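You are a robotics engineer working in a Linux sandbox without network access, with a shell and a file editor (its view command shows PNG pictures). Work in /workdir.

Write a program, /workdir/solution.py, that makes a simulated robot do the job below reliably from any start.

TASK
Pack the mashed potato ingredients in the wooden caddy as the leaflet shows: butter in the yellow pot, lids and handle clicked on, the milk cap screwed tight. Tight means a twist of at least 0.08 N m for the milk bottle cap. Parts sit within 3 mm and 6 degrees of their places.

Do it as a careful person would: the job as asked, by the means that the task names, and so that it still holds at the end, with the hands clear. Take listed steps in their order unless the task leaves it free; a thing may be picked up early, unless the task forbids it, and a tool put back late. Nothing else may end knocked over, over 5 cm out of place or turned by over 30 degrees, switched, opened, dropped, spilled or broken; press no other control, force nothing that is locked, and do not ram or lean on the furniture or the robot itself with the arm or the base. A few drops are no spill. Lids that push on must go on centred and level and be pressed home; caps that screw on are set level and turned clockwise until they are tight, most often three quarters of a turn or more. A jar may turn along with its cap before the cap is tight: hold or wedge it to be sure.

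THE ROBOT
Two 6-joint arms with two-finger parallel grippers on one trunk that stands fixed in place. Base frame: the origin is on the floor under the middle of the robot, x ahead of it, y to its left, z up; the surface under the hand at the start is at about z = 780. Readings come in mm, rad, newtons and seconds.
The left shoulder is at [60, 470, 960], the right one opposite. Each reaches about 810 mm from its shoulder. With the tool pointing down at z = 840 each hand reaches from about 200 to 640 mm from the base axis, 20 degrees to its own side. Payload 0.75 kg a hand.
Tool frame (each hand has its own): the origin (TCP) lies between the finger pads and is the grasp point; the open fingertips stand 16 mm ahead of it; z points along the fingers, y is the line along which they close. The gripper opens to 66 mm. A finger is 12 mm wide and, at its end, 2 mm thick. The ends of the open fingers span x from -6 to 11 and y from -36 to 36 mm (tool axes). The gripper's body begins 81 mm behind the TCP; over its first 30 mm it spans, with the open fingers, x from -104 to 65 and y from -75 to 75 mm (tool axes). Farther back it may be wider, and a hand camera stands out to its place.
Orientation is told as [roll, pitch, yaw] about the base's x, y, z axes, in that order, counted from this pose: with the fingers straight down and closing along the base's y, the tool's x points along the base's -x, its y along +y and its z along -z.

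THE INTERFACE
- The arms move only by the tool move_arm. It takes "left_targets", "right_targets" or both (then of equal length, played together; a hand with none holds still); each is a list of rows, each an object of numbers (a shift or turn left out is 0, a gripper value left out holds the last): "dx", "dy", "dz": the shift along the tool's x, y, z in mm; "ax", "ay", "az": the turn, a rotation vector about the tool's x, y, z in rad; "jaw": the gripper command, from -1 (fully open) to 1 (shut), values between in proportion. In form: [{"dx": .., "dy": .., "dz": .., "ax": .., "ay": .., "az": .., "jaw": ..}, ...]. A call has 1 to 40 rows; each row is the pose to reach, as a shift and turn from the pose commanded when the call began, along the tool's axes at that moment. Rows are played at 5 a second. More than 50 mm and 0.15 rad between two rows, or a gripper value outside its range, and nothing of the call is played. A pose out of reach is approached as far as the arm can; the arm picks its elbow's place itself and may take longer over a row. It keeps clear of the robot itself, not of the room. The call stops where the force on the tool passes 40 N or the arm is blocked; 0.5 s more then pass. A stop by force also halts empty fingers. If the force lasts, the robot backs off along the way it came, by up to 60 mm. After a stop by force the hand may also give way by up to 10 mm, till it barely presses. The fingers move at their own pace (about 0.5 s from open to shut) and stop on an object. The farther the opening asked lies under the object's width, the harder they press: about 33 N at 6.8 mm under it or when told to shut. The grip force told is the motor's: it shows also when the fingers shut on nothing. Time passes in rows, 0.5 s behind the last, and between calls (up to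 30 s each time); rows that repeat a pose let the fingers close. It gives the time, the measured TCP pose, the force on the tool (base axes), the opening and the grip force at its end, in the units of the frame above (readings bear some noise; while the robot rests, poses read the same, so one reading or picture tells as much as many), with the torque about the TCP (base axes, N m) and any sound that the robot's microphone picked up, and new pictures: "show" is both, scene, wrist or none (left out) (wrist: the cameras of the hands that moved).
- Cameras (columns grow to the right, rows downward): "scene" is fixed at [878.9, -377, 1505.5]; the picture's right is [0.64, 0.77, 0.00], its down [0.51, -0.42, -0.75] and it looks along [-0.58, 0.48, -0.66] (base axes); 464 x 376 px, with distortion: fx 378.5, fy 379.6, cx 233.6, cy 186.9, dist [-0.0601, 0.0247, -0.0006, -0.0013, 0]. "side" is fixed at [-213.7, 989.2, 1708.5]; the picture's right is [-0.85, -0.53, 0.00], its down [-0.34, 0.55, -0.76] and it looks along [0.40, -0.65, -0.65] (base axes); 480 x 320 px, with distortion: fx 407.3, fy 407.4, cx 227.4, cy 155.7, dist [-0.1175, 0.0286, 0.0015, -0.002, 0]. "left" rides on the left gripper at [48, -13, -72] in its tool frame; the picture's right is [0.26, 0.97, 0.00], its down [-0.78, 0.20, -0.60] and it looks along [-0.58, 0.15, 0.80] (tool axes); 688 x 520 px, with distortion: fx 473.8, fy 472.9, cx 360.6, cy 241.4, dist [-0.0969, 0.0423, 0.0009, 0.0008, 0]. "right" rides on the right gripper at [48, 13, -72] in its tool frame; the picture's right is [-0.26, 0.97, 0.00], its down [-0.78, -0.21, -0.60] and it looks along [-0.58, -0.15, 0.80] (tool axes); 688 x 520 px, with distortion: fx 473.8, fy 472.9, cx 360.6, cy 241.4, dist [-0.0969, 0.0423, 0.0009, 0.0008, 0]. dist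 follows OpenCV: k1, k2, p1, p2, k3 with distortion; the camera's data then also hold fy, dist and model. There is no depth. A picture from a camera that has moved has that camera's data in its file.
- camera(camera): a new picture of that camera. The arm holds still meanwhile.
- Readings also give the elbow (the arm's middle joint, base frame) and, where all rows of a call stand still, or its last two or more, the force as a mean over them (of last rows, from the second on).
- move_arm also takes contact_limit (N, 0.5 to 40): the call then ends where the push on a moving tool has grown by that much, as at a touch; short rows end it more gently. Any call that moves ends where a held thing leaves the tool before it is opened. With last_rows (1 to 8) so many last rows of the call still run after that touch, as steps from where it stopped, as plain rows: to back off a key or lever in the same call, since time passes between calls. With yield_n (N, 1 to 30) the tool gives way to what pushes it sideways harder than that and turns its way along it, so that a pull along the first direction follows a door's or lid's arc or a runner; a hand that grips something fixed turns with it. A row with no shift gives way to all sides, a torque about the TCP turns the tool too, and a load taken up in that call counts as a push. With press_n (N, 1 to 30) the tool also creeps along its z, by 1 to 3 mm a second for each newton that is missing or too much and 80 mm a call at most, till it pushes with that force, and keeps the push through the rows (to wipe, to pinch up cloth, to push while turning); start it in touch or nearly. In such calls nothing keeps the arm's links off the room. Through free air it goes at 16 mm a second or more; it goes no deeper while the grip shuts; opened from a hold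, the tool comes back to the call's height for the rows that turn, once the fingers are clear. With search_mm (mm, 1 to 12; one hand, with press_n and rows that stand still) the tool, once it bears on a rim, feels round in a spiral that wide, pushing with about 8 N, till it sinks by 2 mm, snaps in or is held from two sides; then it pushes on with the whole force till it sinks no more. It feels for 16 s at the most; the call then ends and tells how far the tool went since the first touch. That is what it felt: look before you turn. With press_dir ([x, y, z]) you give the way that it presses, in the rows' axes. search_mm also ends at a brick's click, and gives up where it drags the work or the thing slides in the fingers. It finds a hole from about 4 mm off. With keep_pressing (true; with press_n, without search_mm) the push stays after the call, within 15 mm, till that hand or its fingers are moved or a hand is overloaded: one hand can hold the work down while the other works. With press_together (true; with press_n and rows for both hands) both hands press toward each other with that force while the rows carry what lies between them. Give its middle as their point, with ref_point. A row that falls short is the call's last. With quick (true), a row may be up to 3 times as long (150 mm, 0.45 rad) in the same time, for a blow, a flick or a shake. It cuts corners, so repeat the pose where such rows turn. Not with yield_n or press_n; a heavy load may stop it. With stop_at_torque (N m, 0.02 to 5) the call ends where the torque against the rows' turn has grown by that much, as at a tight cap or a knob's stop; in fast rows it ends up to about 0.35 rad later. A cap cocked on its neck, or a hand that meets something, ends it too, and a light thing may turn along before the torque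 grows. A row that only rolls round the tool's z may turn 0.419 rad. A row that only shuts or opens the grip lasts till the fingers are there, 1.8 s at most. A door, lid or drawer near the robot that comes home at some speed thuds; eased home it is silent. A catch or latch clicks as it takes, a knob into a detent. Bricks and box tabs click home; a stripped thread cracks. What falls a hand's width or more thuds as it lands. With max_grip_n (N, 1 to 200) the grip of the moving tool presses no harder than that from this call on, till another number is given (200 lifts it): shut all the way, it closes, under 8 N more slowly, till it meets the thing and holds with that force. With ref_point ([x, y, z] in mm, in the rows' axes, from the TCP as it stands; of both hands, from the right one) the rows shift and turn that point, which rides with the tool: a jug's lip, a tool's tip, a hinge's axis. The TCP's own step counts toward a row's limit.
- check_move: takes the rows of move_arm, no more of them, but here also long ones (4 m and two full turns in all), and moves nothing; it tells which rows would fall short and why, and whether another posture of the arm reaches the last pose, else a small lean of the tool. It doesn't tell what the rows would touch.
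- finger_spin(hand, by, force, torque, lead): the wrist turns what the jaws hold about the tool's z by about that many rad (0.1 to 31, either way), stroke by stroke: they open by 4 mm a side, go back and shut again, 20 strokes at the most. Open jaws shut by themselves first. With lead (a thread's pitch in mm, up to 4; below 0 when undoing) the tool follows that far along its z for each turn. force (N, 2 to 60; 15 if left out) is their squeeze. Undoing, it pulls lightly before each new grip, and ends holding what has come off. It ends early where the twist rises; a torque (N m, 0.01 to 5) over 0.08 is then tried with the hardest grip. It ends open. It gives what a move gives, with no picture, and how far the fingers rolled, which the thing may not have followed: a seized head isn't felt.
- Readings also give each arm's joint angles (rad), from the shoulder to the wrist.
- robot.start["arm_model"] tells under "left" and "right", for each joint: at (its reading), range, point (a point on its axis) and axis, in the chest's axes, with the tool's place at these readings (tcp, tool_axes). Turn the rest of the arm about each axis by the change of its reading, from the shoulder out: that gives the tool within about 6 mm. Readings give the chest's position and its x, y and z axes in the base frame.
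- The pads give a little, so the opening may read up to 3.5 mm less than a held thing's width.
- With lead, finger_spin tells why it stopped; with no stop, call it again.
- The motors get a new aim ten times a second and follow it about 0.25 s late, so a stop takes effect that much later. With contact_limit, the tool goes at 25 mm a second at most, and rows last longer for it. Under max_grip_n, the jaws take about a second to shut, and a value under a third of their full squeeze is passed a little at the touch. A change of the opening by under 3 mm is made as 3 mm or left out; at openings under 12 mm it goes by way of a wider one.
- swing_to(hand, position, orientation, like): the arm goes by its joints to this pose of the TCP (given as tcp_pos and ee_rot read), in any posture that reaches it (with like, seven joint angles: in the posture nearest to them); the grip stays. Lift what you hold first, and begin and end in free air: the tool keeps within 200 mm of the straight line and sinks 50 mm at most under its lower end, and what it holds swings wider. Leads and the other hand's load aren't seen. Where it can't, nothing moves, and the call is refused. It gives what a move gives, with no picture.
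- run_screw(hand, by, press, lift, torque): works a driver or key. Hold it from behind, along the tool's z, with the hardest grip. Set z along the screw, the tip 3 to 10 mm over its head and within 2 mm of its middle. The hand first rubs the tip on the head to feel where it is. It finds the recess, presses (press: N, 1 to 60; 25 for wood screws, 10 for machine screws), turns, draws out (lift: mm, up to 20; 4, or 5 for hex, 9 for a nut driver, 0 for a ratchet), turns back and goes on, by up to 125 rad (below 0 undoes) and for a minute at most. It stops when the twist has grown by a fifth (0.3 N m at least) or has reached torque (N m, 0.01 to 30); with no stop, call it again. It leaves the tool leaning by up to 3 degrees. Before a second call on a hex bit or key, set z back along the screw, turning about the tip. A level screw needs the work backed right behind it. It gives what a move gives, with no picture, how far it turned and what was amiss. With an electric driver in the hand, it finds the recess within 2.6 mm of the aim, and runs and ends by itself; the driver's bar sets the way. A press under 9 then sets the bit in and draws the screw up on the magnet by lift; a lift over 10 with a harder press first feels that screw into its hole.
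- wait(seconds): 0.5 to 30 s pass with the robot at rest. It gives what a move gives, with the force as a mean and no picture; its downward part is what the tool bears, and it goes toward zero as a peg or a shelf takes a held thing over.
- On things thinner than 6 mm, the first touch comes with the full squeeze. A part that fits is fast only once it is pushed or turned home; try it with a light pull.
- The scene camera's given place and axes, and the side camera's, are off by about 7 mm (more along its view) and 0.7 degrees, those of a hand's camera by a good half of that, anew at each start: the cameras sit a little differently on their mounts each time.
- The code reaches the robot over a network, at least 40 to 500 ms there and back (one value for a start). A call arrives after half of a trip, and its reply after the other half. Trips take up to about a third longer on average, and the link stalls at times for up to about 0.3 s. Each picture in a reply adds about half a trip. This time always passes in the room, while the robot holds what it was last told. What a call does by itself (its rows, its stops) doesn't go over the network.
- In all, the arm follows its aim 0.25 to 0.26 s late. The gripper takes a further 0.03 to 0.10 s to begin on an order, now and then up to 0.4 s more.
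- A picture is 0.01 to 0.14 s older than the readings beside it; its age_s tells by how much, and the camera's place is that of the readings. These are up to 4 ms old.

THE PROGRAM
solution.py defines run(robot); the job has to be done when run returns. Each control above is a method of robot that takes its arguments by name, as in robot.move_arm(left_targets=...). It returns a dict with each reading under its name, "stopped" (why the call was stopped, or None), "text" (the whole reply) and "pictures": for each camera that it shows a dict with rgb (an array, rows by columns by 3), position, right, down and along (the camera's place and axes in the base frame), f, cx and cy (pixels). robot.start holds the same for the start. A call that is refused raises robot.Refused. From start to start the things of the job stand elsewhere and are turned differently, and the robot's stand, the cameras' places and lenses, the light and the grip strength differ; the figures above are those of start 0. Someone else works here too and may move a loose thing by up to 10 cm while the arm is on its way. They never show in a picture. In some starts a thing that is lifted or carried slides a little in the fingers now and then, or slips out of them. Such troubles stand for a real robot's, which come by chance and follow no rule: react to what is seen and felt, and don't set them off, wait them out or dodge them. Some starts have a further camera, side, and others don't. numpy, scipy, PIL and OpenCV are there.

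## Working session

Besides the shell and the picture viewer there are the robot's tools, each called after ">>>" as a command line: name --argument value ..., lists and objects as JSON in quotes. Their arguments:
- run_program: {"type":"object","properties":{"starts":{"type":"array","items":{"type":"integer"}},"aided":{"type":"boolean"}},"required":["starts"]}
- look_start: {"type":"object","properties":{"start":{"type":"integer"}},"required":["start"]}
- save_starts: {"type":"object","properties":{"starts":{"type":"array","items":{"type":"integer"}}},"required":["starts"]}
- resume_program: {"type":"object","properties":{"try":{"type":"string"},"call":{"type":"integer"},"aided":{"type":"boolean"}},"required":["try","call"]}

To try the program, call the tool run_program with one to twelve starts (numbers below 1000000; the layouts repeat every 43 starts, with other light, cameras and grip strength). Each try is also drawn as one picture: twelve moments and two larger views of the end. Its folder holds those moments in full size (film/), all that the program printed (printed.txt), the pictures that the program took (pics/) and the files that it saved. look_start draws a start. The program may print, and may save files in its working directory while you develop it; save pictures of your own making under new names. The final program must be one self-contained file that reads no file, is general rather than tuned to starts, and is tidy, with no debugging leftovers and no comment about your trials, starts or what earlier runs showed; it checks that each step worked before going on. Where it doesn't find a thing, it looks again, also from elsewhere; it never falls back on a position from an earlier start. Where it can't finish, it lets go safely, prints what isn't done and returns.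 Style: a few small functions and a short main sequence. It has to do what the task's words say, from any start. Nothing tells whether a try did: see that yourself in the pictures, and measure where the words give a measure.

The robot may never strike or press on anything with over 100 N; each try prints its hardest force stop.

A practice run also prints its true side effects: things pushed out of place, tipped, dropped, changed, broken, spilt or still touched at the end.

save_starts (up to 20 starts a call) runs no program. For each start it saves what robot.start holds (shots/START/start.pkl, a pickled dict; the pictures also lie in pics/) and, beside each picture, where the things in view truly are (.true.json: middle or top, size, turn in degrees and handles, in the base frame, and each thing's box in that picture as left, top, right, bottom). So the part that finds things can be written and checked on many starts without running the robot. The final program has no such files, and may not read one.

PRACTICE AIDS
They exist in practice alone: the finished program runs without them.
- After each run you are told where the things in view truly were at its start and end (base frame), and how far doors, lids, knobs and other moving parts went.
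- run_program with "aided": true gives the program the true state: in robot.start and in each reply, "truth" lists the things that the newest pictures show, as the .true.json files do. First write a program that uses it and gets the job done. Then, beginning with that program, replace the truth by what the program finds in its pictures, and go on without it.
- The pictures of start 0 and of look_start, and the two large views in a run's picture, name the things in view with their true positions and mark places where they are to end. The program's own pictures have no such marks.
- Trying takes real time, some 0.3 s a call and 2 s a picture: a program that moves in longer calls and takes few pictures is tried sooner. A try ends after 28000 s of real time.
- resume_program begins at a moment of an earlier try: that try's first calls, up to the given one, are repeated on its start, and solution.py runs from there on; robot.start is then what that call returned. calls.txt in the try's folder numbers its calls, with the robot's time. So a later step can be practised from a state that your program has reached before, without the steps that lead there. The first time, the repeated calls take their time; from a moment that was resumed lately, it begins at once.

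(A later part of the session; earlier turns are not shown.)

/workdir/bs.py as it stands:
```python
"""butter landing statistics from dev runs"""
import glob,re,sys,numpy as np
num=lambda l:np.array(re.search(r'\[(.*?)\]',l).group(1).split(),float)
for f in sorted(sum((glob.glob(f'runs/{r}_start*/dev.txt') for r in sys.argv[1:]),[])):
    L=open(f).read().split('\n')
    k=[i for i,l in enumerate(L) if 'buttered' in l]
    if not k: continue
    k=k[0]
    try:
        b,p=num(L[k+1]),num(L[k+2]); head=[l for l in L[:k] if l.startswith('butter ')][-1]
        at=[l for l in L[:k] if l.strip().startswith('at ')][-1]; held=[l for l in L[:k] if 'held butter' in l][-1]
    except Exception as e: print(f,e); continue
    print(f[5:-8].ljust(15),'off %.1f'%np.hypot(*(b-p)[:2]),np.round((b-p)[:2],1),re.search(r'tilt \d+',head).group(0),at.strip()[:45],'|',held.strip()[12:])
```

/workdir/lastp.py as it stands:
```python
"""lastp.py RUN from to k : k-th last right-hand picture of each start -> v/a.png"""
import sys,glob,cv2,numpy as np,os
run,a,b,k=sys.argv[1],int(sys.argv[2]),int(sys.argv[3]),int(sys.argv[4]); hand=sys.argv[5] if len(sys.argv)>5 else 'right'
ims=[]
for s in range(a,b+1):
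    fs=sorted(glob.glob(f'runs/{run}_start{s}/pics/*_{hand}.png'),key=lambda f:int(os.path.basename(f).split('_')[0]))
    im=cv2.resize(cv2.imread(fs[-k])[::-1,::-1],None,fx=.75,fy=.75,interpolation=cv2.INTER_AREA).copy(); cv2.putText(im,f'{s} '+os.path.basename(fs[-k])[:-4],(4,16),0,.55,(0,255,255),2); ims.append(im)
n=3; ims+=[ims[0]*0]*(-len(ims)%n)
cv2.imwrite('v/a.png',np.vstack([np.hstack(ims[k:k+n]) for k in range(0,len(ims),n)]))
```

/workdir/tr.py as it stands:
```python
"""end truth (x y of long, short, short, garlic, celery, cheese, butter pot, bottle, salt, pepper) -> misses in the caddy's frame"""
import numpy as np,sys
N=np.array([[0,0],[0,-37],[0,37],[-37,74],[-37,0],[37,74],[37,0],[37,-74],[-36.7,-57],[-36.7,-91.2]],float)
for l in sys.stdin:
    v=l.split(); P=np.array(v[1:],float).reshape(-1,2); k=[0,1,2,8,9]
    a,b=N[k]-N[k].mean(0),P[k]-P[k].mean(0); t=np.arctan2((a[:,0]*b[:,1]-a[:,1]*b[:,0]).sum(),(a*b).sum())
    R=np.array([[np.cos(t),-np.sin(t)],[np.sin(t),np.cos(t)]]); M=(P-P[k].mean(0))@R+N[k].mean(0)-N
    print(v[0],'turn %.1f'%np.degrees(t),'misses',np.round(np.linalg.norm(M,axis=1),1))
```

```bash
cd /workdir; python3 bb.py 064; python3 bs.py 064; sed -i "s/for n,s in \[('now',sharp(12.2)).*$/for n,s in [('12.3\/1.5',rounded(12.3,1.5)),('12.35\/2',rounded(12.35,2))]:/" bh.py; python3 bh.py 064
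```

```text
064_start106   fit-true  -0.7   0.1  -0.9 | fit-guess  -0.8   0.7 | lean   1.0 true  0.0 | tool   -25 | landed   1.9   0.5
064_start11    fit-true  -0.0   0.2  -1.0 | fit-guess  -0.3   0.1 | lean  -0.6 true  1.0 | tool   -10 | landed  -1.4  -1.4
064_start112   fit-true   0.3  -0.6  -0.7 | fit-guess  -0.3   0.4 | lean  -2.1 true  1.0 | tool   -15 | landed  -1.4   2.8
064_start123   fit-true  -0.7  -0.9  -1.5 | fit-guess  -0.0  -0.1 | lean  -0.7 true  0.0 | tool    -0 | landed   1.0   0.0
064_start141   fit-true  -0.1  -0.1  -1.3 | fit-guess  -0.3   0.1 | lean  -0.6 true  0.0 | tool    -0 | landed  -1.0   1.0
064_start166   fit-true  -0.1  -0.0  -0.1 | fit-guess  -0.0   0.2 | lean  -0.8 true  1.0 | tool     0 | landed   0.0  -1.0
064_start186   fit-true   0.6  -0.1  -0.7 | fit-guess  -0.7  -0.2 | lean  -1.3 true  1.0 | tool   -10 | landed  -2.2  -0.1
064_start47    fit-true  -0.3  -0.5  -0.8 | fit-guess  -1.3  -0.1 | lean  -0.1 true  1.0 | tool   -25 | landed  -1.9   1.2
064_start53    fit-true  -0.4  -0.3  -0.3 | fit-guess  -0.5   0.5 | lean  -0.5 true  1.0 | tool   -10 | landed   0.7   0.7
064_start60    fit-true  -0.5  -0.2  -0.6 | fit-guess  -1.2  -0.3 | lean  -0.0 true  1.0 | tool   -25 | landed   1.4   0.0
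064_start61    fit-true  -0.2  -0.2  -0.8 | fit-guess  -0.5   0.1 | lean  -0.5 true  1.0 | tool   -15 | landed  -2.1  -0.7
064_start62    fit-true  -0.7  -0.2  -1.2 | fit-guess  -0.9  -0.1 | lean   0.1 true  1.0 | tool   -24 | landed   0.7  -0.7
mean [ -0.2  -0.2  -0.8  -0.6   0.1  -0.5   0.8 -13.2  -0.4   0.2]
sd   [0.4 0.3 0.4 0.4 0.3 0.7 0.4 9.5 1.4 1.1]
[-0.79  0.01 -0.02 -0.1   0.29  0.58 -0.41 -0.19  1.   -0.09]
064_start106    off 2.0 [0. 2.] tilt 25 at 19 [0.3 0.1 18.0 0.2 0.1 -0.0] F [-1.5 0.9 | q0.89 n48 [0.1 -1.0 0.7 -0.7 -0.5 0.6]
064_start11     off 2.0 [ 0. -2.] tilt 10 at 17 [-0.1 -0.6 17.0 0.0 0.3 0.0] F [-1.6 2. | q0.80 n43 [-0.0 -0.3 0.1 0.5 0.8 0.1]
064_start112    off 3.2 [3. 1.] tilt 15 at 17 [-0.3 0.4 17.5 0.1 0.1 0.0] F [-1.1 1.2 | q0.89 n45 [0.1 0.1 0.4 1.2 0.9 0.1]
064_start123    off 1.0 [0. 1.] tilt 0 at 19 [-0.5 0.2 17.6 0.2 0.2 -0.0] F [0.7 -1. | q0.89 n44 [-0.1 0.1 -0.1 0.7 -0.1 -0.0]
064_start141    off 1.4 [ 1. -1.] tilt 0 at 16 [0.3 -0.1 16.8 0.1 -0.1 -0.0] F [2.4 -2 | q0.96 n44 [-0.0 -0.2 0.1 0.6 -0.2 -0.0]
064_start166    off 1.0 [-1.  0.] tilt 0 at 17 [-0.3 0.3 18.6 0.2 -0.1 0.0] F [-2.0 2. | q0.91 n42 [0.0 0.2 0.2 0.8 -0.3 0.1]
064_start186    off 2.2 [ 1. -2.] tilt 10 at 19 [0.1 0.4 20.2 0.1 0.1 0.0] F [1.8 -2.3  | q0.90 n43 [0.1 -0.5 -0.2 0.8 0.5 0.1]
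064_start47     off 2.2 [ 2. -1.] tilt 25 at 17 [0.3 -0.0 18.2 -0.0 -0.1 0.0] F [1.7 -1 | q0.85 n49 [0.4 -1.4 -0.1 -0.6 -0.2 0.2]
064_start53     off 1.0 [0. 1.] tilt 10 at 17 [0.6 0.1 16.6 -0.0 -0.1 -0.0] F [4.2 -5 | q0.89 n43 [0.4 -0.3 0.5 0.5 -0.1 0.3]
064_start60     off 1.4 [-1.  1.] tilt 25 at 19 [0.2 0.1 20.1 0.0 -0.1 0.0] F [-0.6 2.2 | q0.89 n48 [0.6 -1.2 -0.3 -0.3 0.0 0.2]
064_start61     off 2.2 [ 1. -2.] tilt 15 at 19 [0.4 -0.7 19.1 -0.2 -0.1 0.0] F [4.3 -3 | q0.87 n45 [0.3 -0.2 0.1 0.6 -0.2 0.2]
064_start62     off 1.0 [-1.  0.] tilt 25 at 17 [0.2 -0.5 19.1 -0.1 -0.2 -0.0] F [3.5 - | q0.92 n46 [0.7 -0.7 -0.1 -0.3 -0.5 0.1]
12.3/1.5  0.04 mean [-0.4  0.2] sd [1.4 1.1] rms 1.8 >3: 1 of 12 q 0.89 min 0.80
12.3/1.5  0.012 mean [-0.1  0.2] sd [1.3 1.1] rms 1.7 >3: 0 of 12 q 0.88 min 0.79
12.3/1.5  0.006 mean [0.  0.2] sd [1.3 1.1] rms 1.7 >3: 0 of 12 q 0.88 min 0.78
12.3/1.5  0.002 mean [0.  0.2] sd [1.3 1.1] rms 1.7 >3: 0 of 12 q 0.88 min 0.78
12.35/2   0.04 mean [-1.2  0.2] sd [1.5 1.1] rms 2.2 >3: 3 of 12 q 0.91 min 0.79
12.35/2   0.012 mean [-0.4  0.2] sd [1.2 1.1] rms 1.7 >3: 1 of 12 q 0.89 min 0.74
12.35/2   0.006 mean [-0.2  0.1] sd [1.3 1.1] rms 1.7 >3: 1 of 12 q 0.89 min 0.73
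12.35/2   0.002 mean [-0.2  0.1] sd [1.3 1.1] rms 1.7 >3: 1 of 12 q 0.89 min 0.72
```

```bash
cd /workdir && ./final.sh && cp solution.py final_065.py && rm -rf src_065 && cp -r src src_065 && md5sum solution.py && diff final_063.py final_065.py; sed -n 1,22p solution.py; grep -n "#" solution.py | grep -v "^[0-9]*:# -----"; grep -n "print(" solution.py
```

```text
unused ['run']
undefined []
2068 lines, longest 124
218 [(28, 'route'), (25, 'spot'), (25, 'rests'), (21, 'watch'), (21, 'slot_in')]
f675f4ad6b0e7e7a19fd028aea831b7b  solution.py
234a235,243
> def rounded_cube(size, radius, T):
>     """A cube about the origin of T whose edges are rounded, so that only its outline shows."""
>     half = size / 2 - radius
>     edges = [T @ pose(axes=np.roll(np.eye(3), k, 0)) @ pose(at) for k in range(3)
>              for at in corners((-half, half), (-half, half), [0])]
>     rods = sum((turned([(radius, -half), (radius, half)], [], edge) for edge in edges), Shape())
>     return Shape([Solid(np.vstack([solid.corners for solid in rods.solids]))], cones=rods.cones)
> 
> 
314a324
>     detail = None  # a finer shape, for measuring it in the fingers
381c391
<     spin_steps, opening = (np.pi / 2, np.pi / 12), 3
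---
>     spin_steps, opening, detail = (np.pi / 2, np.pi / 12), 3, rounded_cube(24.6, 1.5, pose(12.5 * Z))
1621c1631
<         fit = Search(part.shape, start, doubt + part.play, views, bench.things(), reach)
---
>         fit = Search(part.detail or part.shape, start, doubt + part.play, views, bench.things(), reach)
1826c1836
<     bring(arm, goal, min(lowest, 25), 1.5, 2.5)
---
>     bring(arm, goal, min(lowest, 25), 0.8, 2.5)
"""Packs the mash kit into its caddy, in the order of the leaflet.

All places are in the caddy's frame (mm): the origin lies under the caddy's middle on the board's top, x points away
from the robot, y to its left, z up. Each arm learns its own errors from pictures of the caddy and the board.
"""
from collections import namedtuple
from contextlib import suppress
from copy import copy
from functools import cached_property, lru_cache, partial
from itertools import chain, islice, product, takewhile
from operator import itemgetter

import cv2
import numpy as np
from scipy.spatial import ConvexHull
from scipy.spatial.transform import Rotation


# ---------------------------------------------------------------- poses

X, Y, Z = np.eye(3)
first = itemgetter(0)
321:    leniency = 0  # how much fainter than usual it may show, as white does on marble
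322:    leans = [(0, np.eye(4))]  # how the closing fingers may turn it, with a cost for each
323:    play, swings = np.zeros((6, 6)), ()  # how it may roll in the fingers, and the angles by which a knock may swing it
324:    detail = None  # a finer shape, for measuring it in the fingers
325:    slides = [True] * 6  # along and round which of the tool's axes it may slide far in the fingers
326:    strays = [pose(by) for by in corners((-12, 0, 12), (-12, 0, 12), [0])]  # where to look if it is not quite in its place
514:COLOURS = {  # log(red / green), log(blue / green) and log(green), less those of the board: middle and spread
768:    # kinematics
825:    # calibration
850:    # motion
2029:            print("Trying again:", trouble)
2064:        print("The caddy is packed.")
2066:        print(f"Given up: {trouble}. Still to pack: {[part.name for part in bench.parts if not part.packed]}")
```

>>> run_program --starts '[1024,1025,1026,1027,1028,1029,1030,1031,1032,1033,1034,1035]' --aided false

```text
start 1024: the program ran to its end; ended at 2045 s after 810 calls; force stops 0; side effects: none; picture: runs/065_start1024/film.png
truly, at the start (base frame, mm): long divider middle [610.0, -330.0, 811.0], turned -90.0 degrees; short divider middle [565.0, -330.0, 811.0], turned -90.0 degrees; short divider middle [520.0, -330.0, 811.0], turned -90.0 degrees; garlic pot middle [372.0, 387.0, 815.0], turned -165.0 degrees; celery leaves pot middle [403.0, 240.0, 820.0], turned -90.0 degrees; cream cheese pot middle [403.0, 155.0, 820.0], turned -90.0 degrees; butter pot middle [473.0, 386.0, 815.0], turned -110.0 degrees; butter cube middle [505.0, 277.0, 804.0], turned -11.0 degrees; small milk bottle middle [413.0, -245.0, 837.0], turned -90.0 degrees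; salt shaker middle [578.0, -221.0, 823.0], turned -10.0 degrees; pepper shaker middle [524.0, -487.0, 811.0], turned -172.0 degrees; purple pot lid middle [583.0, 240.0, 798.0], turned -90.0 degrees; green pot lid middle [493.0, 155.0, 798.0], turned -90.0 degrees; blue pot lid middle [575.0, 378.0, 796.0], turned 21.0 degrees; yellow pot lid middle [583.0, 155.0, 798.0], turned -90.0 degrees; milk bottle cap middle [398.0, -315.0, 799.0], turned -90.0 degrees
truly, at the end (base frame, mm): long divider middle [464.0, -49.0, 817.0], turned -89.0 degrees; short divider middle [465.0, -86.0, 817.0], turned -179.0 degrees; short divider middle [464.0, -12.0, 817.0], turned -179.0 degrees; garlic pot middle [426.0, 23.0, 826.0], turned 93.0 degrees; celery leaves pot middle [427.0, -49.0, 826.0], turned -151.0 degrees; cream cheese pot middle [500.0, 26.0, 826.0], turned -112.0 degrees; butter pot middle [501.0, -48.0, 826.0], turned 133.0 degrees; butter cube middle [501.0, -50.0, 826.0], turned -164.0 degrees; small milk bottle middle [502.0, -123.0, 843.0], turned -113.0 degrees; salt shaker middle [429.0, -107.0, 829.0], turned 41.0 degrees; pepper shaker middle [429.0, -141.0, 829.0], turned -92.0 degrees; purple pot lid middle [426.0, 23.0, 853.0], turned -106.0 degrees; green pot lid middle [427.0, -49.0, 853.0], turned -120.0 degrees; blue pot lid middle [500.0, 26.0, 853.0], turned -81.0 degrees; yellow pot lid middle [501.0, -48.0, 853.0], turned -37.0 degrees; milk bottle cap middle [502.0, -123.0, 885.0], turned 79.0 degrees
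The caddy is packed.

start 1025: the program ran to its end; ended at 1998 s after 780 calls; force stops 0; side effects: none; picture: runs/065_start1025/film.png
truly, at the start (base frame, mm): long divider middle [560.0, -180.0, 811.0], turned -90.0 degrees; short divider middle [515.0, -180.0, 811.0], turned -90.0 degrees; short divider middle [470.0, -180.0, 811.0], turned -90.0 degrees; garlic pot middle [373.0, 480.0, 820.0], turned 165.0 degrees; celery leaves pot middle [353.0, 390.0, 820.0], turned -90.0 degrees; cream cheese pot middle [353.0, 305.0, 820.0], turned -90.0 degrees; butter pot middle [458.0, 517.0, 820.0], turned -30.0 degrees; butter cube middle [443.0, 390.0, 804.0], turned -78.0 degrees; small milk bottle middle [408.0, -348.0, 825.0], turned -130.0 degrees; salt shaker middle [408.0, -220.0, 823.0], turned -90.0 degrees; pepper shaker middle [327.0, -342.0, 811.0], turned -66.0 degrees; purple pot lid middle [533.0, 390.0, 798.0], turned -90.0 degrees; green pot lid middle [443.0, 305.0, 798.0], turned -90.0 degrees; blue pot lid middle [533.0, 475.0, 798.0], turned -90.0 degrees; yellow pot lid middle [533.0, 305.0, 798.0], turned -90.0 degrees; milk bottle cap middle [348.0, -165.0, 799.0], turned -90.0 degrees
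truly, at the end (base frame, mm): long divider middle [415.0, 101.0, 817.0], turned -89.0 degrees; short divider middle [417.0, 64.0, 817.0], turned -179.0 degrees; short divider middle [415.0, 138.0, 817.0], turned 1.0 degrees; garlic pot middle [378.0, 174.0, 826.0], turned 115.0 degrees; celery leaves pot middle [378.0, 100.0, 826.0], turned -113.0 degrees; cream cheese pot middle [452.0, 175.0, 826.0], turned -117.0 degrees; butter pot middle [452.0, 101.0, 826.0], turned -94.0 degrees; butter cube middle [452.0, 101.0, 826.0], turned -178.0 degrees; small milk bottle middle [455.0, 28.0, 843.0], turned 44.0 degrees; salt shaker middle [380.0, 44.0, 829.0], turned -43.0 degrees; pepper shaker middle [381.0, 9.0, 829.0], turned 15.0 degrees; purple pot lid middle [378.0, 174.0, 853.0], turned -129.0 degrees; green pot lid middle [378.0, 100.0, 853.0], turned -128.0 degrees; blue pot lid middle [452.0, 175.0, 853.0], turned -136.0 degrees; yellow pot lid middle [452.0, 101.0, 853.0], turned -102.0 degrees; milk bottle cap middle [455.0, 28.0, 885.0], turned -119.0 degrees
The caddy is packed.

start 1026: the program ran to its end; ended at 2136 s after 753 calls; force stops 0; side effects: none; picture: runs/065_start1026/film.png
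truly, at the start (base frame, mm): long divider middle [510.0, -230.0, 811.0], turned -90.0 degrees; short divider middle [465.0, -230.0, 811.0], turned -90.0 degrees; short divider middle [420.0, -230.0, 811.0], turned -90.0 degrees; garlic pot middle [280.0, 443.0, 820.0], turned 135.0 degrees; celery leaves pot middle [303.0, 340.0, 820.0], turned -90.0 degrees; cream cheese pot middle [303.0, 255.0, 820.0], turned -90.0 degrees; butter pot middle [393.0, 458.0, 820.0], turned -59.0 degrees; butter cube middle [393.0, 340.0, 804.0], turned -78.0 degrees; small milk bottle middle [313.0, -145.0, 837.0], turned -90.0 degrees; salt shaker middle [301.0, -424.0, 811.0], turned 37.0 degrees; pepper shaker middle [358.0, -332.0, 823.0], turned -90.0 degrees; purple pot lid middle [483.0, 340.0, 798.0], turned -90.0 degrees; green pot lid middle [393.0, 255.0, 798.0], turned -90.0 degrees; blue pot lid middle [496.0, 477.0, 796.0], turned 97.0 degrees; yellow pot lid middle [483.0, 255.0, 798.0], turned -90.0 degrees; milk bottle cap middle [376.0, -380.0, 795.0], turned 0.0 degrees
truly, at the end (base frame, mm): long divider middle [363.0, 55.0, 817.0], turned -87.0 degrees; short divider middle [365.0, 18.0, 817.0], turned -177.0 degrees; short divider middle [362.0, 92.0, 817.0], turned 3.0 degrees; garlic pot middle [323.0, 127.0, 826.0], turned 100.0 degrees; celery leaves pot middle [326.0, 53.0, 826.0], turned -101.0 degrees; cream cheese pot middle [397.0, 131.0, 826.0], turned -99.0 degrees; butter pot middle [400.0, 57.0, 826.0], turned -119.0 degrees; butter cube middle [402.0, 56.0, 826.0], turned -178.0 degrees; small milk bottle middle [404.0, -17.0, 843.0], turned -41.0 degrees; salt shaker middle [329.0, -4.0, 829.0], turned 123.0 degrees; pepper shaker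 middle [331.0, -38.0, 829.0], turned -42.0 degrees; purple pot lid middle [323.0, 127.0, 853.0], turned -123.0 degrees; green pot lid middle [326.0, 53.0, 853.0], turned -93.0 degrees; blue pot lid middle [397.0, 131.0, 853.0], turned -5.0 degrees; yellow pot lid middle [400.0, 57.0, 853.0], turned -112.0 degrees; milk bottle cap middle [404.0, -17.0, 885.0], turned -7.0 degrees
The caddy is packed.

start 1027: the program ran to its end; ended at 2068 s after 740 calls; force stops 0; side effects: none; picture: runs/065_start1027/film.png
truly, at the start (base frame, mm): long divider middle [560.0, -180.0, 811.0], turned -90.0 degrees; short divider middle [515.0, -180.0, 811.0], turned -90.0 degrees; short divider middle [470.0, -180.0, 811.0], turned -90.0 degrees; garlic pot middle [347.0, 467.0, 820.0], turned -153.0 degrees; celery leaves pot middle [353.0, 390.0, 820.0], turned -90.0 degrees; cream cheese pot middle [353.0, 305.0, 820.0], turned -90.0 degrees; butter pot middle [443.0, 475.0, 820.0], turned -90.0 degrees; butter cube middle [443.0, 390.0, 804.0], turned -78.0 degrees; small milk bottle middle [363.0, -95.0, 837.0], turned -90.0 degrees; salt shaker middle [407.0, -351.0, 811.0], turned 44.0 degrees; pepper shaker middle [408.0, -282.0, 823.0], turned -90.0 degrees; purple pot lid middle [533.0, 390.0, 798.0], turned -90.0 degrees; green pot lid middle [443.0, 305.0, 798.0], turned -90.0 degrees; blue pot lid middle [533.0, 475.0, 798.0], turned -90.0 degrees; yellow pot lid middle [533.0, 305.0, 798.0], turned -90.0 degrees; milk bottle cap middle [348.0, -165.0, 799.0], turned -90.0 degrees
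truly, at the end (base frame, mm): long divider middle [415.0, 104.0, 817.0], turned -89.0 degrees; short divider middle [417.0, 67.0, 817.0], turned -179.0 degrees; short divider middle [415.0, 140.0, 817.0], turned 1.0 degrees; garlic pot middle [378.0, 176.0, 826.0], turned 156.0 degrees; celery leaves pot middle [378.0, 103.0, 826.0], turned -126.0 degrees; cream cheese pot middle [451.0, 178.0, 826.0], turned -136.0 degrees; butter pot middle [453.0, 103.0, 826.0], turned -159.0 degrees; butter cube middle [453.0, 103.0, 826.0], turned -179.0 degrees; small milk bottle middle [454.0, 30.0, 843.0], turned 39.0 degrees; salt shaker middle [380.0, 45.0, 829.0], turned 155.0 degrees; pepper shaker middle [382.0, 12.0, 829.0], turned -47.0 degrees; purple pot lid middle [378.0, 176.0, 853.0], turned -124.0 degrees; green pot lid middle [378.0, 103.0, 853.0], turned -128.0 degrees; blue pot lid middle [451.0, 178.0, 853.0], turned -133.0 degrees; yellow pot lid middle [453.0, 103.0, 853.0], turned -108.0 degrees; milk bottle cap middle [454.0, 30.0, 885.0], turned -106.0 degrees
The caddy is packed.

start 1028: the program ran to its end; ended at 1932 s after 780 calls; force stops 0; side effects: none; picture: runs/065_start1028/film.png
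truly, at the start (base frame, mm): long divider middle [610.0, -280.0, 811.0], turned -90.0 degrees; short divider middle [565.0, -280.0, 811.0], turned -90.0 degrees; short divider middle [520.0, -280.0, 811.0], turned -90.0 degrees; garlic pot middle [423.0, 393.0, 820.0], turned 71.0 degrees; celery leaves pot middle [403.0, 290.0, 820.0], turned -90.0 degrees; cream cheese pot middle [403.0, 205.0, 820.0], turned -90.0 degrees; butter pot middle [493.0, 375.0, 820.0], turned -90.0 degrees; butter cube middle [493.0, 290.0, 804.0], turned -78.0 degrees; small milk bottle middle [413.0, -195.0, 837.0], turned -90.0 degrees; salt shaker middle [458.0, -320.0, 823.0], turned -90.0 degrees; pepper shaker middle [373.0, -473.0, 811.0], turned 52.0 degrees; purple pot lid middle [583.0, 290.0, 798.0], turned -90.0 degrees; green pot lid middle [493.0, 205.0, 798.0], turned -90.0 degrees; blue pot lid middle [579.0, 396.0, 798.0], turned 14.0 degrees; yellow pot lid middle [583.0, 205.0, 798.0], turned -90.0 degrees; milk bottle cap middle [398.0, -265.0, 799.0], turned -90.0 degrees
truly, at the end (base frame, mm): long divider middle [463.0, 5.0, 817.0], turned -88.0 degrees; short divider middle [465.0, -32.0, 817.0], turned -178.0 degrees; short divider middle [462.0, 41.0, 817.0], turned -178.0 degrees; garlic pot middle [424.0, 77.0, 826.0], turned 37.0 degrees; celery leaves pot middle [426.0, 2.0, 826.0], turned -98.0 degrees; cream cheese pot middle [498.0, 79.0, 826.0], turned -96.0 degrees; butter pot middle [501.0, 7.0, 826.0], turned -84.0 degrees; butter cube middle [500.0, 8.0, 826.0], turned -43.0 degrees; small milk bottle middle [502.0, -67.0, 843.0], turned -54.0 degrees; salt shaker middle [429.0, -53.0, 829.0], turned -40.0 degrees; pepper shaker middle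 [430.0, -87.0, 829.0], turned 128.0 degrees; purple pot lid middle [424.0, 77.0, 853.0], turned -116.0 degrees; green pot lid middle [426.0, 2.0, 853.0], turned -95.0 degrees; blue pot lid middle [498.0, 79.0, 853.0], turned -29.0 degrees; yellow pot lid middle [501.0, 7.0, 853.0], turned -113.0 degrees; milk bottle cap middle [502.0, -67.0, 885.0], turned -169.0 degrees
The caddy is packed.

start 1029: the program ran to its end; ended at 2155 s after 770 calls; force stops 0; side effects: none; picture: runs/065_start1029/film.png
truly, at the start (base frame, mm): long divider middle [610.0, -280.0, 811.0], turned -90.0 degrees; short divider middle [565.0, -280.0, 811.0], turned -90.0 degrees; short divider middle [520.0, -280.0, 811.0], turned -90.0 degrees; garlic pot middle [420.0, 373.0, 820.0], turned 154.0 degrees; celery leaves pot middle [403.0, 290.0, 820.0], turned -90.0 degrees; cream cheese pot middle [403.0, 205.0, 820.0], turned -90.0 degrees; butter pot middle [503.0, 392.0, 820.0], turned -17.0 degrees; butter cube middle [493.0, 290.0, 804.0], turned -78.0 degrees; small milk bottle middle [413.0, -195.0, 837.0], turned -90.0 degrees; salt shaker middle [458.0, -320.0, 823.0], turned -90.0 degrees; pepper shaker middle [361.0, -467.0, 811.0], turned 53.0 degrees; purple pot lid middle [583.0, 290.0, 798.0], turned -90.0 degrees; green pot lid middle [493.0, 205.0, 798.0], turned -90.0 degrees; blue pot lid middle [583.0, 418.0, 798.0], turned 8.0 degrees; yellow pot lid middle [583.0, 205.0, 798.0], turned -90.0 degrees; milk bottle cap middle [442.0, -431.0, 795.0], turned -168.0 degrees
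truly, at the end (base frame, mm): long divider middle [463.0, 4.0, 817.0], turned -88.0 degrees; short divider middle [465.0, -33.0, 817.0], turned -178.0 degrees; short divider middle [463.0, 40.0, 817.0], turned -178.0 degrees; garlic pot middle [425.0, 75.0, 826.0], turned 134.0 degrees; celery leaves pot middle [426.0, 1.0, 826.0], turned -109.0 degrees; cream cheese pot middle [498.0, 78.0, 826.0], turned -95.0 degrees; butter pot middle [501.0, 5.0, 826.0], turned -84.0 degrees; butter cube middle [502.0, 4.0, 826.0], turned -44.0 degrees; small milk bottle middle [503.0, -69.0, 843.0], turned -11.0 degrees; salt shaker middle [429.0, -54.0, 829.0], turned -26.0 degrees; pepper shaker middle [429.0, -90.0, 829.0], turned 133.0 degrees; purple pot lid middle [425.0, 75.0, 853.0], turned -100.0 degrees; green pot lid middle [426.0, 1.0, 853.0], turned -104.0 degrees; blue pot lid middle [498.0, 78.0, 853.0], turned -28.0 degrees; yellow pot lid middle [501.0, 5.0, 853.0], turned -69.0 degrees; milk bottle cap middle [503.0, -69.0, 885.0], turned -155.0 degrees
The caddy is packed.

start 1030: the program ran to its end; ended at 1847 s after 715 calls; force stops 0; side effects: none; picture: runs/065_start1030/film.png
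truly, at the start (base frame, mm): long divider middle [510.0, -280.0, 811.0], turned -90.0 degrees; short divider middle [465.0, -280.0, 811.0], turned -90.0 degrees; short divider middle [420.0, -280.0, 811.0], turned -90.0 degrees; garlic pot middle [303.0, 375.0, 820.0], turned -90.0 degrees; celery leaves pot middle [303.0, 290.0, 820.0], turned -90.0 degrees; cream cheese pot middle [303.0, 205.0, 820.0], turned -90.0 degrees; butter pot middle [392.0, 436.0, 815.0], turned -31.0 degrees; butter cube middle [393.0, 290.0, 804.0], turned -78.0 degrees; small milk bottle middle [313.0, -195.0, 837.0], turned -90.0 degrees; salt shaker middle [358.0, -320.0, 823.0], turned -90.0 degrees; pepper shaker middle [304.0, -470.0, 811.0], turned 41.0 degrees; purple pot lid middle [483.0, 290.0, 798.0], turned -90.0 degrees; green pot lid middle [393.0, 205.0, 798.0], turned -90.0 degrees; blue pot lid middle [483.0, 375.0, 798.0], turned -90.0 degrees; yellow pot lid middle [483.0, 205.0, 798.0], turned -90.0 degrees; milk bottle cap middle [298.0, -265.0, 799.0], turned -90.0 degrees
truly, at the end (base frame, mm): long divider middle [363.0, 4.0, 817.0], turned -89.0 degrees; short divider middle [364.0, -34.0, 817.0], turned -179.0 degrees; short divider middle [363.0, 40.0, 817.0], turned -179.0 degrees; garlic pot middle [325.0, 77.0, 826.0], turned -122.0 degrees; celery leaves pot middle [325.0, 3.0, 826.0], turned -99.0 degrees; cream cheese pot middle [399.0, 78.0, 826.0], turned -84.0 degrees; butter pot middle [399.0, 3.0, 826.0], turned -152.0 degrees; butter cube middle [401.0, 3.0, 826.0], turned -133.0 degrees; small milk bottle middle [401.0, -71.0, 843.0], turned -102.0 degrees; salt shaker middle [328.0, -54.0, 829.0], turned -36.0 degrees; pepper shaker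 middle [328.0, -88.0, 829.0], turned 107.0 degrees; purple pot lid middle [325.0, 77.0, 853.0], turned -113.0 degrees; green pot lid middle [325.0, 3.0, 853.0], turned -87.0 degrees; blue pot lid middle [399.0, 78.0, 853.0], turned -124.0 degrees; yellow pot lid middle [399.0, 3.0, 853.0], turned -112.0 degrees; milk bottle cap middle [401.0, -71.0, 885.0], turned 83.0 degrees
The caddy is packed.

start 1031: the program ran to its end; ended at 2017 s after 782 calls; force stops 0; side effects: none; picture: runs/065_start1031/film.png
truly, at the start (base frame, mm): long divider middle [560.0, -230.0, 811.0], turned -90.0 degrees; short divider middle [515.0, -230.0, 811.0], turned -90.0 degrees; short divider middle [470.0, -230.0, 811.0], turned -90.0 degrees; garlic pot middle [365.0, 410.0, 820.0], turned 69.0 degrees; celery leaves pot middle [353.0, 340.0, 820.0], turned -90.0 degrees; cream cheese pot middle [353.0, 255.0, 820.0], turned -90.0 degrees; butter pot middle [446.0, 488.0, 815.0], turned -12.0 degrees; butter cube middle [443.0, 340.0, 804.0], turned -78.0 degrees; small milk bottle middle [363.0, -145.0, 837.0], turned -90.0 degrees; salt shaker middle [408.0, -270.0, 823.0], turned -90.0 degrees; pepper shaker middle [408.0, -332.0, 823.0], turned -90.0 degrees; purple pot lid middle [533.0, 340.0, 798.0], turned -90.0 degrees; green pot lid middle [443.0, 255.0, 798.0], turned -90.0 degrees; blue pot lid middle [533.0, 425.0, 798.0], turned -90.0 degrees; yellow pot lid middle [533.0, 255.0, 798.0], turned -90.0 degrees; milk bottle cap middle [348.0, -215.0, 799.0], turned -90.0 degrees
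truly, at the end (base frame, mm): long divider middle [416.0, 52.0, 817.0], turned -90.0 degrees; short divider middle [416.0, 15.0, 817.0], turned 180.0 degrees; short divider middle [417.0, 89.0, 817.0], turned 0.0 degrees; garlic pot middle [380.0, 126.0, 826.0], turned 42.0 degrees; celery leaves pot middle [379.0, 52.0, 826.0], turned -85.0 degrees; cream cheese pot middle [454.0, 126.0, 826.0], turned -116.0 degrees; butter pot middle [453.0, 52.0, 826.0], turned -117.0 degrees; butter cube middle [453.0, 53.0, 826.0], turned -136.0 degrees; small milk bottle middle [453.0, -23.0, 843.0], turned -34.0 degrees; salt shaker middle [380.0, -4.0, 829.0], turned -54.0 degrees; pepper shaker middle [380.0, -39.0, 829.0], turned -30.0 degrees; purple pot lid middle [380.0, 126.0, 853.0], turned -125.0 degrees; green pot lid middle [379.0, 52.0, 853.0], turned -128.0 degrees; blue pot lid middle [454.0, 126.0, 853.0], turned -127.0 degrees; yellow pot lid middle [453.0, 52.0, 853.0], turned -105.0 degrees; milk bottle cap middle [453.0, -23.0, 885.0], turned 120.0 degrees
The caddy is packed.

start 1032: the program ran to its end; ended at 1917 s after 739 calls; force stops 0; side effects: none; picture: runs/065_start1032/film.png
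truly, at the start (base frame, mm): long divider middle [460.0, -180.0, 811.0], turned -90.0 degrees; short divider middle [415.0, -180.0, 811.0], turned -90.0 degrees; short divider middle [370.0, -180.0, 811.0], turned -90.0 degrees; garlic pot middle [262.0, 501.0, 820.0], turned 151.0 degrees; celery leaves pot middle [253.0, 390.0, 820.0], turned -90.0 degrees; cream cheese pot middle [253.0, 305.0, 820.0], turned -90.0 degrees; butter pot middle [342.0, 464.0, 820.0], turned 167.0 degrees; butter cube middle [343.0, 390.0, 804.0], turned -78.0 degrees; small milk bottle middle [263.0, -95.0, 837.0], turned -90.0 degrees; salt shaker middle [308.0, -220.0, 823.0], turned -90.0 degrees; pepper shaker middle [361.0, -343.0, 811.0], turned -156.0 degrees; purple pot lid middle [433.0, 390.0, 798.0], turned -90.0 degrees; green pot lid middle [343.0, 305.0, 798.0], turned -90.0 degrees; blue pot lid middle [433.0, 475.0, 798.0], turned -90.0 degrees; yellow pot lid middle [433.0, 305.0, 798.0], turned -90.0 degrees; milk bottle cap middle [259.0, -335.0, 794.0], turned -33.0 degrees
truly, at the end (base frame, mm): long divider middle [312.0, 100.0, 817.0], turned -91.0 degrees; short divider middle [312.0, 63.0, 817.0], turned 179.0 degrees; short divider middle [313.0, 137.0, 817.0], turned -1.0 degrees; garlic pot middle [277.0, 175.0, 826.0], turned 93.0 degrees; celery leaves pot middle [275.0, 101.0, 826.0], turned -123.0 degrees; cream cheese pot middle [351.0, 173.0, 826.0], turned -101.0 degrees; butter pot middle [349.0, 100.0, 826.0], turned 117.0 degrees; butter cube middle [350.0, 99.0, 826.0], turned -166.0 degrees; small milk bottle middle [347.0, 26.0, 843.0], turned -35.0 degrees; salt shaker middle [275.0, 44.0, 829.0], turned -55.0 degrees; pepper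 shaker middle [274.0, 9.0, 829.0], turned -104.0 degrees; purple pot lid middle [277.0, 175.0, 853.0], turned -127.0 degrees; green pot lid middle [275.0, 101.0, 853.0], turned -145.0 degrees; blue pot lid middle [351.0, 173.0, 853.0], turned -134.0 degrees; yellow pot lid middle [349.0, 100.0, 853.0], turned -102.0 degrees; milk bottle cap middle [347.0, 26.0, 885.0], turned 22.0 degrees
The caddy is packed.

start 1033: the program ran to its end; ended at 1940 s after 733 calls; force stops 0; side effects: none; picture: runs/065_start1033/film.png
truly, at the start (base frame, mm): long divider middle [510.0, -330.0, 811.0], turned -90.0 degrees; short divider middle [465.0, -330.0, 811.0], turned -90.0 degrees; short divider middle [420.0, -330.0, 811.0], turned -90.0 degrees; garlic pot middle [316.0, 316.0, 820.0], turned -124.0 degrees; celery leaves pot middle [303.0, 240.0, 820.0], turned -90.0 degrees; cream cheese pot middle [303.0, 155.0, 820.0], turned -90.0 degrees; butter pot middle [407.0, 363.0, 820.0], turned 64.0 degrees; butter cube middle [393.0, 240.0, 804.0], turned -78.0 degrees; small milk bottle middle [313.0, -245.0, 837.0], turned -90.0 degrees; salt shaker middle [309.0, -527.0, 794.0], turned 180.0 degrees; pepper shaker middle [415.0, -506.0, 811.0], turned -58.0 degrees; purple pot lid middle [483.0, 240.0, 798.0], turned -90.0 degrees; green pot lid middle [393.0, 155.0, 798.0], turned -90.0 degrees; blue pot lid middle [483.0, 325.0, 798.0], turned -90.0 degrees; yellow pot lid middle [483.0, 155.0, 798.0], turned -90.0 degrees; milk bottle cap middle [298.0, -315.0, 799.0], turned -90.0 degrees
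truly, at the end (base frame, mm): long divider middle [362.0, -47.0, 817.0], turned -89.0 degrees; short divider middle [364.0, -84.0, 817.0], turned -179.0 degrees; short divider middle [362.0, -10.0, 817.0], turned -179.0 degrees; garlic pot middle [325.0, 26.0, 826.0], turned -133.0 degrees; celery leaves pot middle [325.0, -48.0, 826.0], turned -95.0 degrees; cream cheese pot middle [398.0, 28.0, 826.0], turned -86.0 degrees; butter pot middle [399.0, -46.0, 826.0], turned 57.0 degrees; butter cube middle [400.0, -44.0, 826.0], turned -149.0 degrees; small milk bottle middle [401.0, -122.0, 843.0], turned -103.0 degrees; salt shaker middle [327.0, -106.0, 829.0], turned -77.0 degrees; pepper shaker middle [328.0, -139.0, 829.0], turned 38.0 degrees; purple pot lid middle [325.0, 26.0, 853.0], turned -127.0 degrees; green pot lid middle [325.0, -48.0, 853.0], turned -96.0 degrees; blue pot lid middle [398.0, 28.0, 853.0], turned -128.0 degrees; yellow pot lid middle [399.0, -46.0, 853.0], turned -100.0 degrees; milk bottle cap middle [401.0, -122.0, 885.0], turned 79.0 degrees
The caddy is packed.

start 1034: the program ran to its end; ended at 2162 s after 797 calls; force stops 0; side effects: none; picture: runs/065_start1034/film.png
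truly, at the start (base frame, mm): long divider middle [510.0, -180.0, 811.0], turned -90.0 degrees; short divider middle [465.0, -180.0, 811.0], turned -90.0 degrees; short divider middle [420.0, -180.0, 811.0], turned -90.0 degrees; garlic pot middle [315.0, 499.0, 820.0], turned -2.0 degrees; celery leaves pot middle [303.0, 390.0, 820.0], turned -90.0 degrees; cream cheese pot middle [303.0, 305.0, 820.0], turned -90.0 degrees; butter pot middle [393.0, 475.0, 820.0], turned -90.0 degrees; butter cube middle [393.0, 390.0, 804.0], turned -78.0 degrees; small milk bottle middle [313.0, -95.0, 837.0], turned -90.0 degrees; salt shaker middle [358.0, -220.0, 823.0], turned -90.0 degrees; pepper shaker middle [278.0, -337.0, 811.0], turned -5.0 degrees; purple pot lid middle [483.0, 390.0, 798.0], turned -90.0 degrees; green pot lid middle [393.0, 305.0, 798.0], turned -90.0 degrees; blue pot lid middle [483.0, 475.0, 798.0], turned -90.0 degrees; yellow pot lid middle [483.0, 305.0, 798.0], turned -90.0 degrees; milk bottle cap middle [298.0, -165.0, 799.0], turned -90.0 degrees
truly, at the end (base frame, mm): long divider middle [371.0, 102.0, 817.0], turned -89.0 degrees; short divider middle [372.0, 65.0, 817.0], turned -179.0 degrees; short divider middle [372.0, 139.0, 817.0], turned 1.0 degrees; garlic pot middle [333.0, 175.0, 826.0], turned -49.0 degrees; celery leaves pot middle [335.0, 100.0, 826.0], turned -114.0 degrees; cream cheese pot middle [408.0, 176.0, 826.0], turned -115.0 degrees; butter pot middle [409.0, 101.0, 826.0], turned -165.0 degrees; butter cube middle [406.0, 97.0, 826.0], turned 136.0 degrees; small milk bottle middle [409.0, 28.0, 843.0], turned -101.0 degrees; salt shaker middle [336.0, 44.0, 829.0], turned -48.0 degrees; pepper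 shaker middle [336.0, 10.0, 829.0], turned 43.0 degrees; purple pot lid middle [333.0, 175.0, 853.0], turned -125.0 degrees; green pot lid middle [335.0, 100.0, 853.0], turned -129.0 degrees; blue pot lid middle [408.0, 176.0, 853.0], turned -128.0 degrees; yellow pot lid middle [409.0, 101.0, 853.0], turned -103.0 degrees; milk bottle cap middle [409.0, 28.0, 885.0], turned 126.0 degrees
Trying again: the cap does not get tight
The caddy is packed.

start 1035: the program ran to its end; ended at 2424 s after 866 calls; force stops 0; side effects: none; picture: runs/065_start1035/film.png
truly, at the start (base frame, mm): long divider middle [660.0, -330.0, 811.0], turned -90.0 degrees; short divider middle [615.0, -330.0, 811.0], turned -90.0 degrees; short divider middle [570.0, -330.0, 811.0], turned -90.0 degrees; garlic pot middle [453.0, 325.0, 820.0], turned -90.0 degrees; celery leaves pot middle [453.0, 240.0, 820.0], turned -90.0 degrees; cream cheese pot middle [453.0, 155.0, 820.0], turned -90.0 degrees; butter pot middle [543.0, 325.0, 820.0], turned -90.0 degrees; butter cube middle [543.0, 240.0, 804.0], turned -78.0 degrees; small milk bottle middle [463.0, -245.0, 837.0], turned -90.0 degrees; salt shaker middle [573.0, -522.0, 794.0], turned 178.0 degrees; pepper shaker middle [518.0, -527.0, 811.0], turned 108.0 degrees; purple pot lid middle [633.0, 240.0, 798.0], turned -90.0 degrees; green pot lid middle [543.0, 155.0, 798.0], turned -90.0 degrees; blue pot lid middle [633.0, 325.0, 798.0], turned -90.0 degrees; yellow pot lid middle [633.0, 155.0, 798.0], turned -90.0 degrees; milk bottle cap middle [448.0, -315.0, 799.0], turned -90.0 degrees
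truly, at the end (base frame, mm): long divider middle [513.0, -46.0, 817.0], turned -89.0 degrees; short divider middle [515.0, -83.0, 817.0], turned -179.0 degrees; short divider middle [513.0, -9.0, 817.0], turned -179.0 degrees; garlic pot middle [476.0, 26.0, 826.0], turned -110.0 degrees; celery leaves pot middle [476.0, -47.0, 826.0], turned -153.0 degrees; cream cheese pot middle [550.0, 28.0, 826.0], turned -54.0 degrees; butter pot middle [550.0, -46.0, 826.0], turned -46.0 degrees; butter cube middle [550.0, -45.0, 826.0], turned -59.0 degrees; small milk bottle middle [551.0, -121.0, 843.0], turned 18.0 degrees; salt shaker middle [477.0, -103.0, 829.0], turned -78.0 degrees; pepper shaker middle [477.0, -139.0, 829.0], turned -148.0 degrees; purple pot lid middle [476.0, 26.0, 853.0], turned -105.0 degrees; green pot lid middle [476.0, -47.0, 853.0], turned -66.0 degrees; blue pot lid middle [550.0, 28.0, 853.0], turned -114.0 degrees; yellow pot lid middle [550.0, -46.0, 853.0], turned -64.0 degrees; milk bottle cap middle [551.0, -121.0, 885.0], turned -121.0 degrees
Trying again: the purple pot is not where it was, or out of reach
The caddy is packed.
```

```bash
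cd /workdir && md5sum solution.py final_065.py runs/065_start1034/solution.py && python3 tr.py <<'E'
1024 464 -49 465 -86 464 -12 426 23 427 -49 500 26 501 -48 502 -123 429 -107 429 -141
1025 415 101 417 64 415 138 378 174 378 100 452 175 452 101 455 28 380 44 381 9
1026 363 55 365 18 362 92 323 127 326 53 397 131 400 57 404 -17 329 -4 331 -38
1027 415 104 417 67 415 140 378 176 378 103 451 178 453 103 454 30 380 45 382 12
1028 463 5 465 -32 462 41 424 77 426 2 498 79 501 7 502 -67 429 -53 430 -87
1029 463 4 465 -33 463 40 425 75 426 1 498 78 501 5 503 -69 429 -54 429 -90
1030 363 4 364 -34 363 40 325 77 325 3 399 78 399 3 401 -71 328 -54 328 -88
1031 416 52 416 15 417 89 380 126 379 52 454 126 453 52 453 -23 380 -4 380 -39
1032 312 100 312 63 313 137 277 175 275 101 351 173 349 100 347 26 275 44 274 9
1033 362 -47 364 -84 362 -10 325 26 325 -48 398 28 399 -46 401 -122 327 -106 328 -139
1034 371 102 372 65 372 139 333 175 335 100 408 176 409 101 409 28 336 44 336 10
1035 513 -46 515 -83 513 -9 476 26 476 -47 550 28 550 -46 551 -121 477 -103 477 -139
E
python3 lastp.py 065 1024 1035 1 left && cp v/a.png v/left_end.png; python3 lastp.py 065 1024 1035 1 right; ls runs/065_start1034/pics | grep png | sed 's/.png//' | sort -n | tr '\n' ' '
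```

```text
f675f4ad6b0e7e7a19fd028aea831b7b  solution.py
f675f4ad6b0e7e7a19fd028aea831b7b  final_065.py
f675f4ad6b0e7e7a19fd028aea831b7b  runs/065_start1034/solution.py
1024 turn 1.0 misses [0.4 0.1 0.3 1.2 0.8 0.5 0.6 0.8 0.4 0.3]
1025 turn 1.2 misses [0.7 0.6 0.2 1.  0.7 1.3 1.1 0.8 0.6 0.2]
1026 turn 2.6 misses [0.3 0.1 0.4 0.1 0.4 0.5 0.5 0.5 0.4 0.2]
1027 turn 1.7 misses [0.7 0.5 0.8 1.6 0.8 0.9 1.8 1.1 0.8 0.7]
1028 turn 2.0 misses [0.4 0.3 0.9 0.6 1.7 1.2 1.  1.2 0.4 0.5]
1029 turn 1.6 misses [0.9 0.6 0.6 1.4 1.6 0.7 0.6 0.6 0.7 1.3]
1030 turn 0.8 misses [0.7 0.5 0.5 0.4 1.4 0.4 1.8 1.1 0.4 0.3]
1031 turn -0.2 misses [0.6 0.5 0.4 0.4 0.6 0.3 0.6 1.2 0.8 0.4]
1032 turn -0.9 misses [0.3 0.2 0.1 0.6 0.5 0.6 0.7 1.3 0.5 0.4]
1033 turn 1.4 misses [0.6 0.6 0.4 1.3 0.6 0.4 0.6 1.8 0.9 0.3]
1034 turn 0.7 misses [0.8 0.3 0.7 1.  1.4 0.2 1.3 0.6 0.5 0.2]
1035 turn 0.6 misses [0.4 1.3 0.2 1.5 0.6 0.4 0.4 1.2 0.6 1.4]
000_left 000_right 000_scene 000_side 005_left 008_left 012_left 015_left 018_left 020_left 023_left 026_left 028_left 031_left 035_right 038_right 042_right 045_right 047_right 050_right 052_right 055_right 057_right 060_right 067_right 069_right 072_right 078_left 081_left 083_left 090_right 104_left 106_left 112_left 115_left 119_left 122_left 127_left 130_left 134_left 137_left 139_left 147_right 169_left 180_right 184_right 189_right 191_right 198_right 201_right 207_right 210_right 216_right 219_right 221_right 230_right 240_left 244_left 250_left 253_left 260_left 263_left 270_left 273_left 278_left 280_left 289_left 297_left 309_left 312_left 319_left 325_left 328_left 338_left 347_left 350_left 361_left 369_left 372_left 383_left 394_left 398_left 408_left 426_left 429_left 435_left 450_left 453_left 470_left 474_left 482_left 498_left 502_left 509_left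 524_left 528_right 539_right 554_right 557_right 565_right 584_right 590_left 630_left 635_right 642_right 652_right 666_right 669_right 678_right 683_right 695_right 699_right 708_right 722_right 725_right 732_right 744_right 748_left 750_left 752_left 754_left 758_right 765_left 775_left 778_left 788_left 793_right 795_right 800_left 810_right 812_right 817_right 819_right 823_right 825_right 829_right 831_right 844_left 846_left 848_left 850_left 853_right 855_right 857_right 
```

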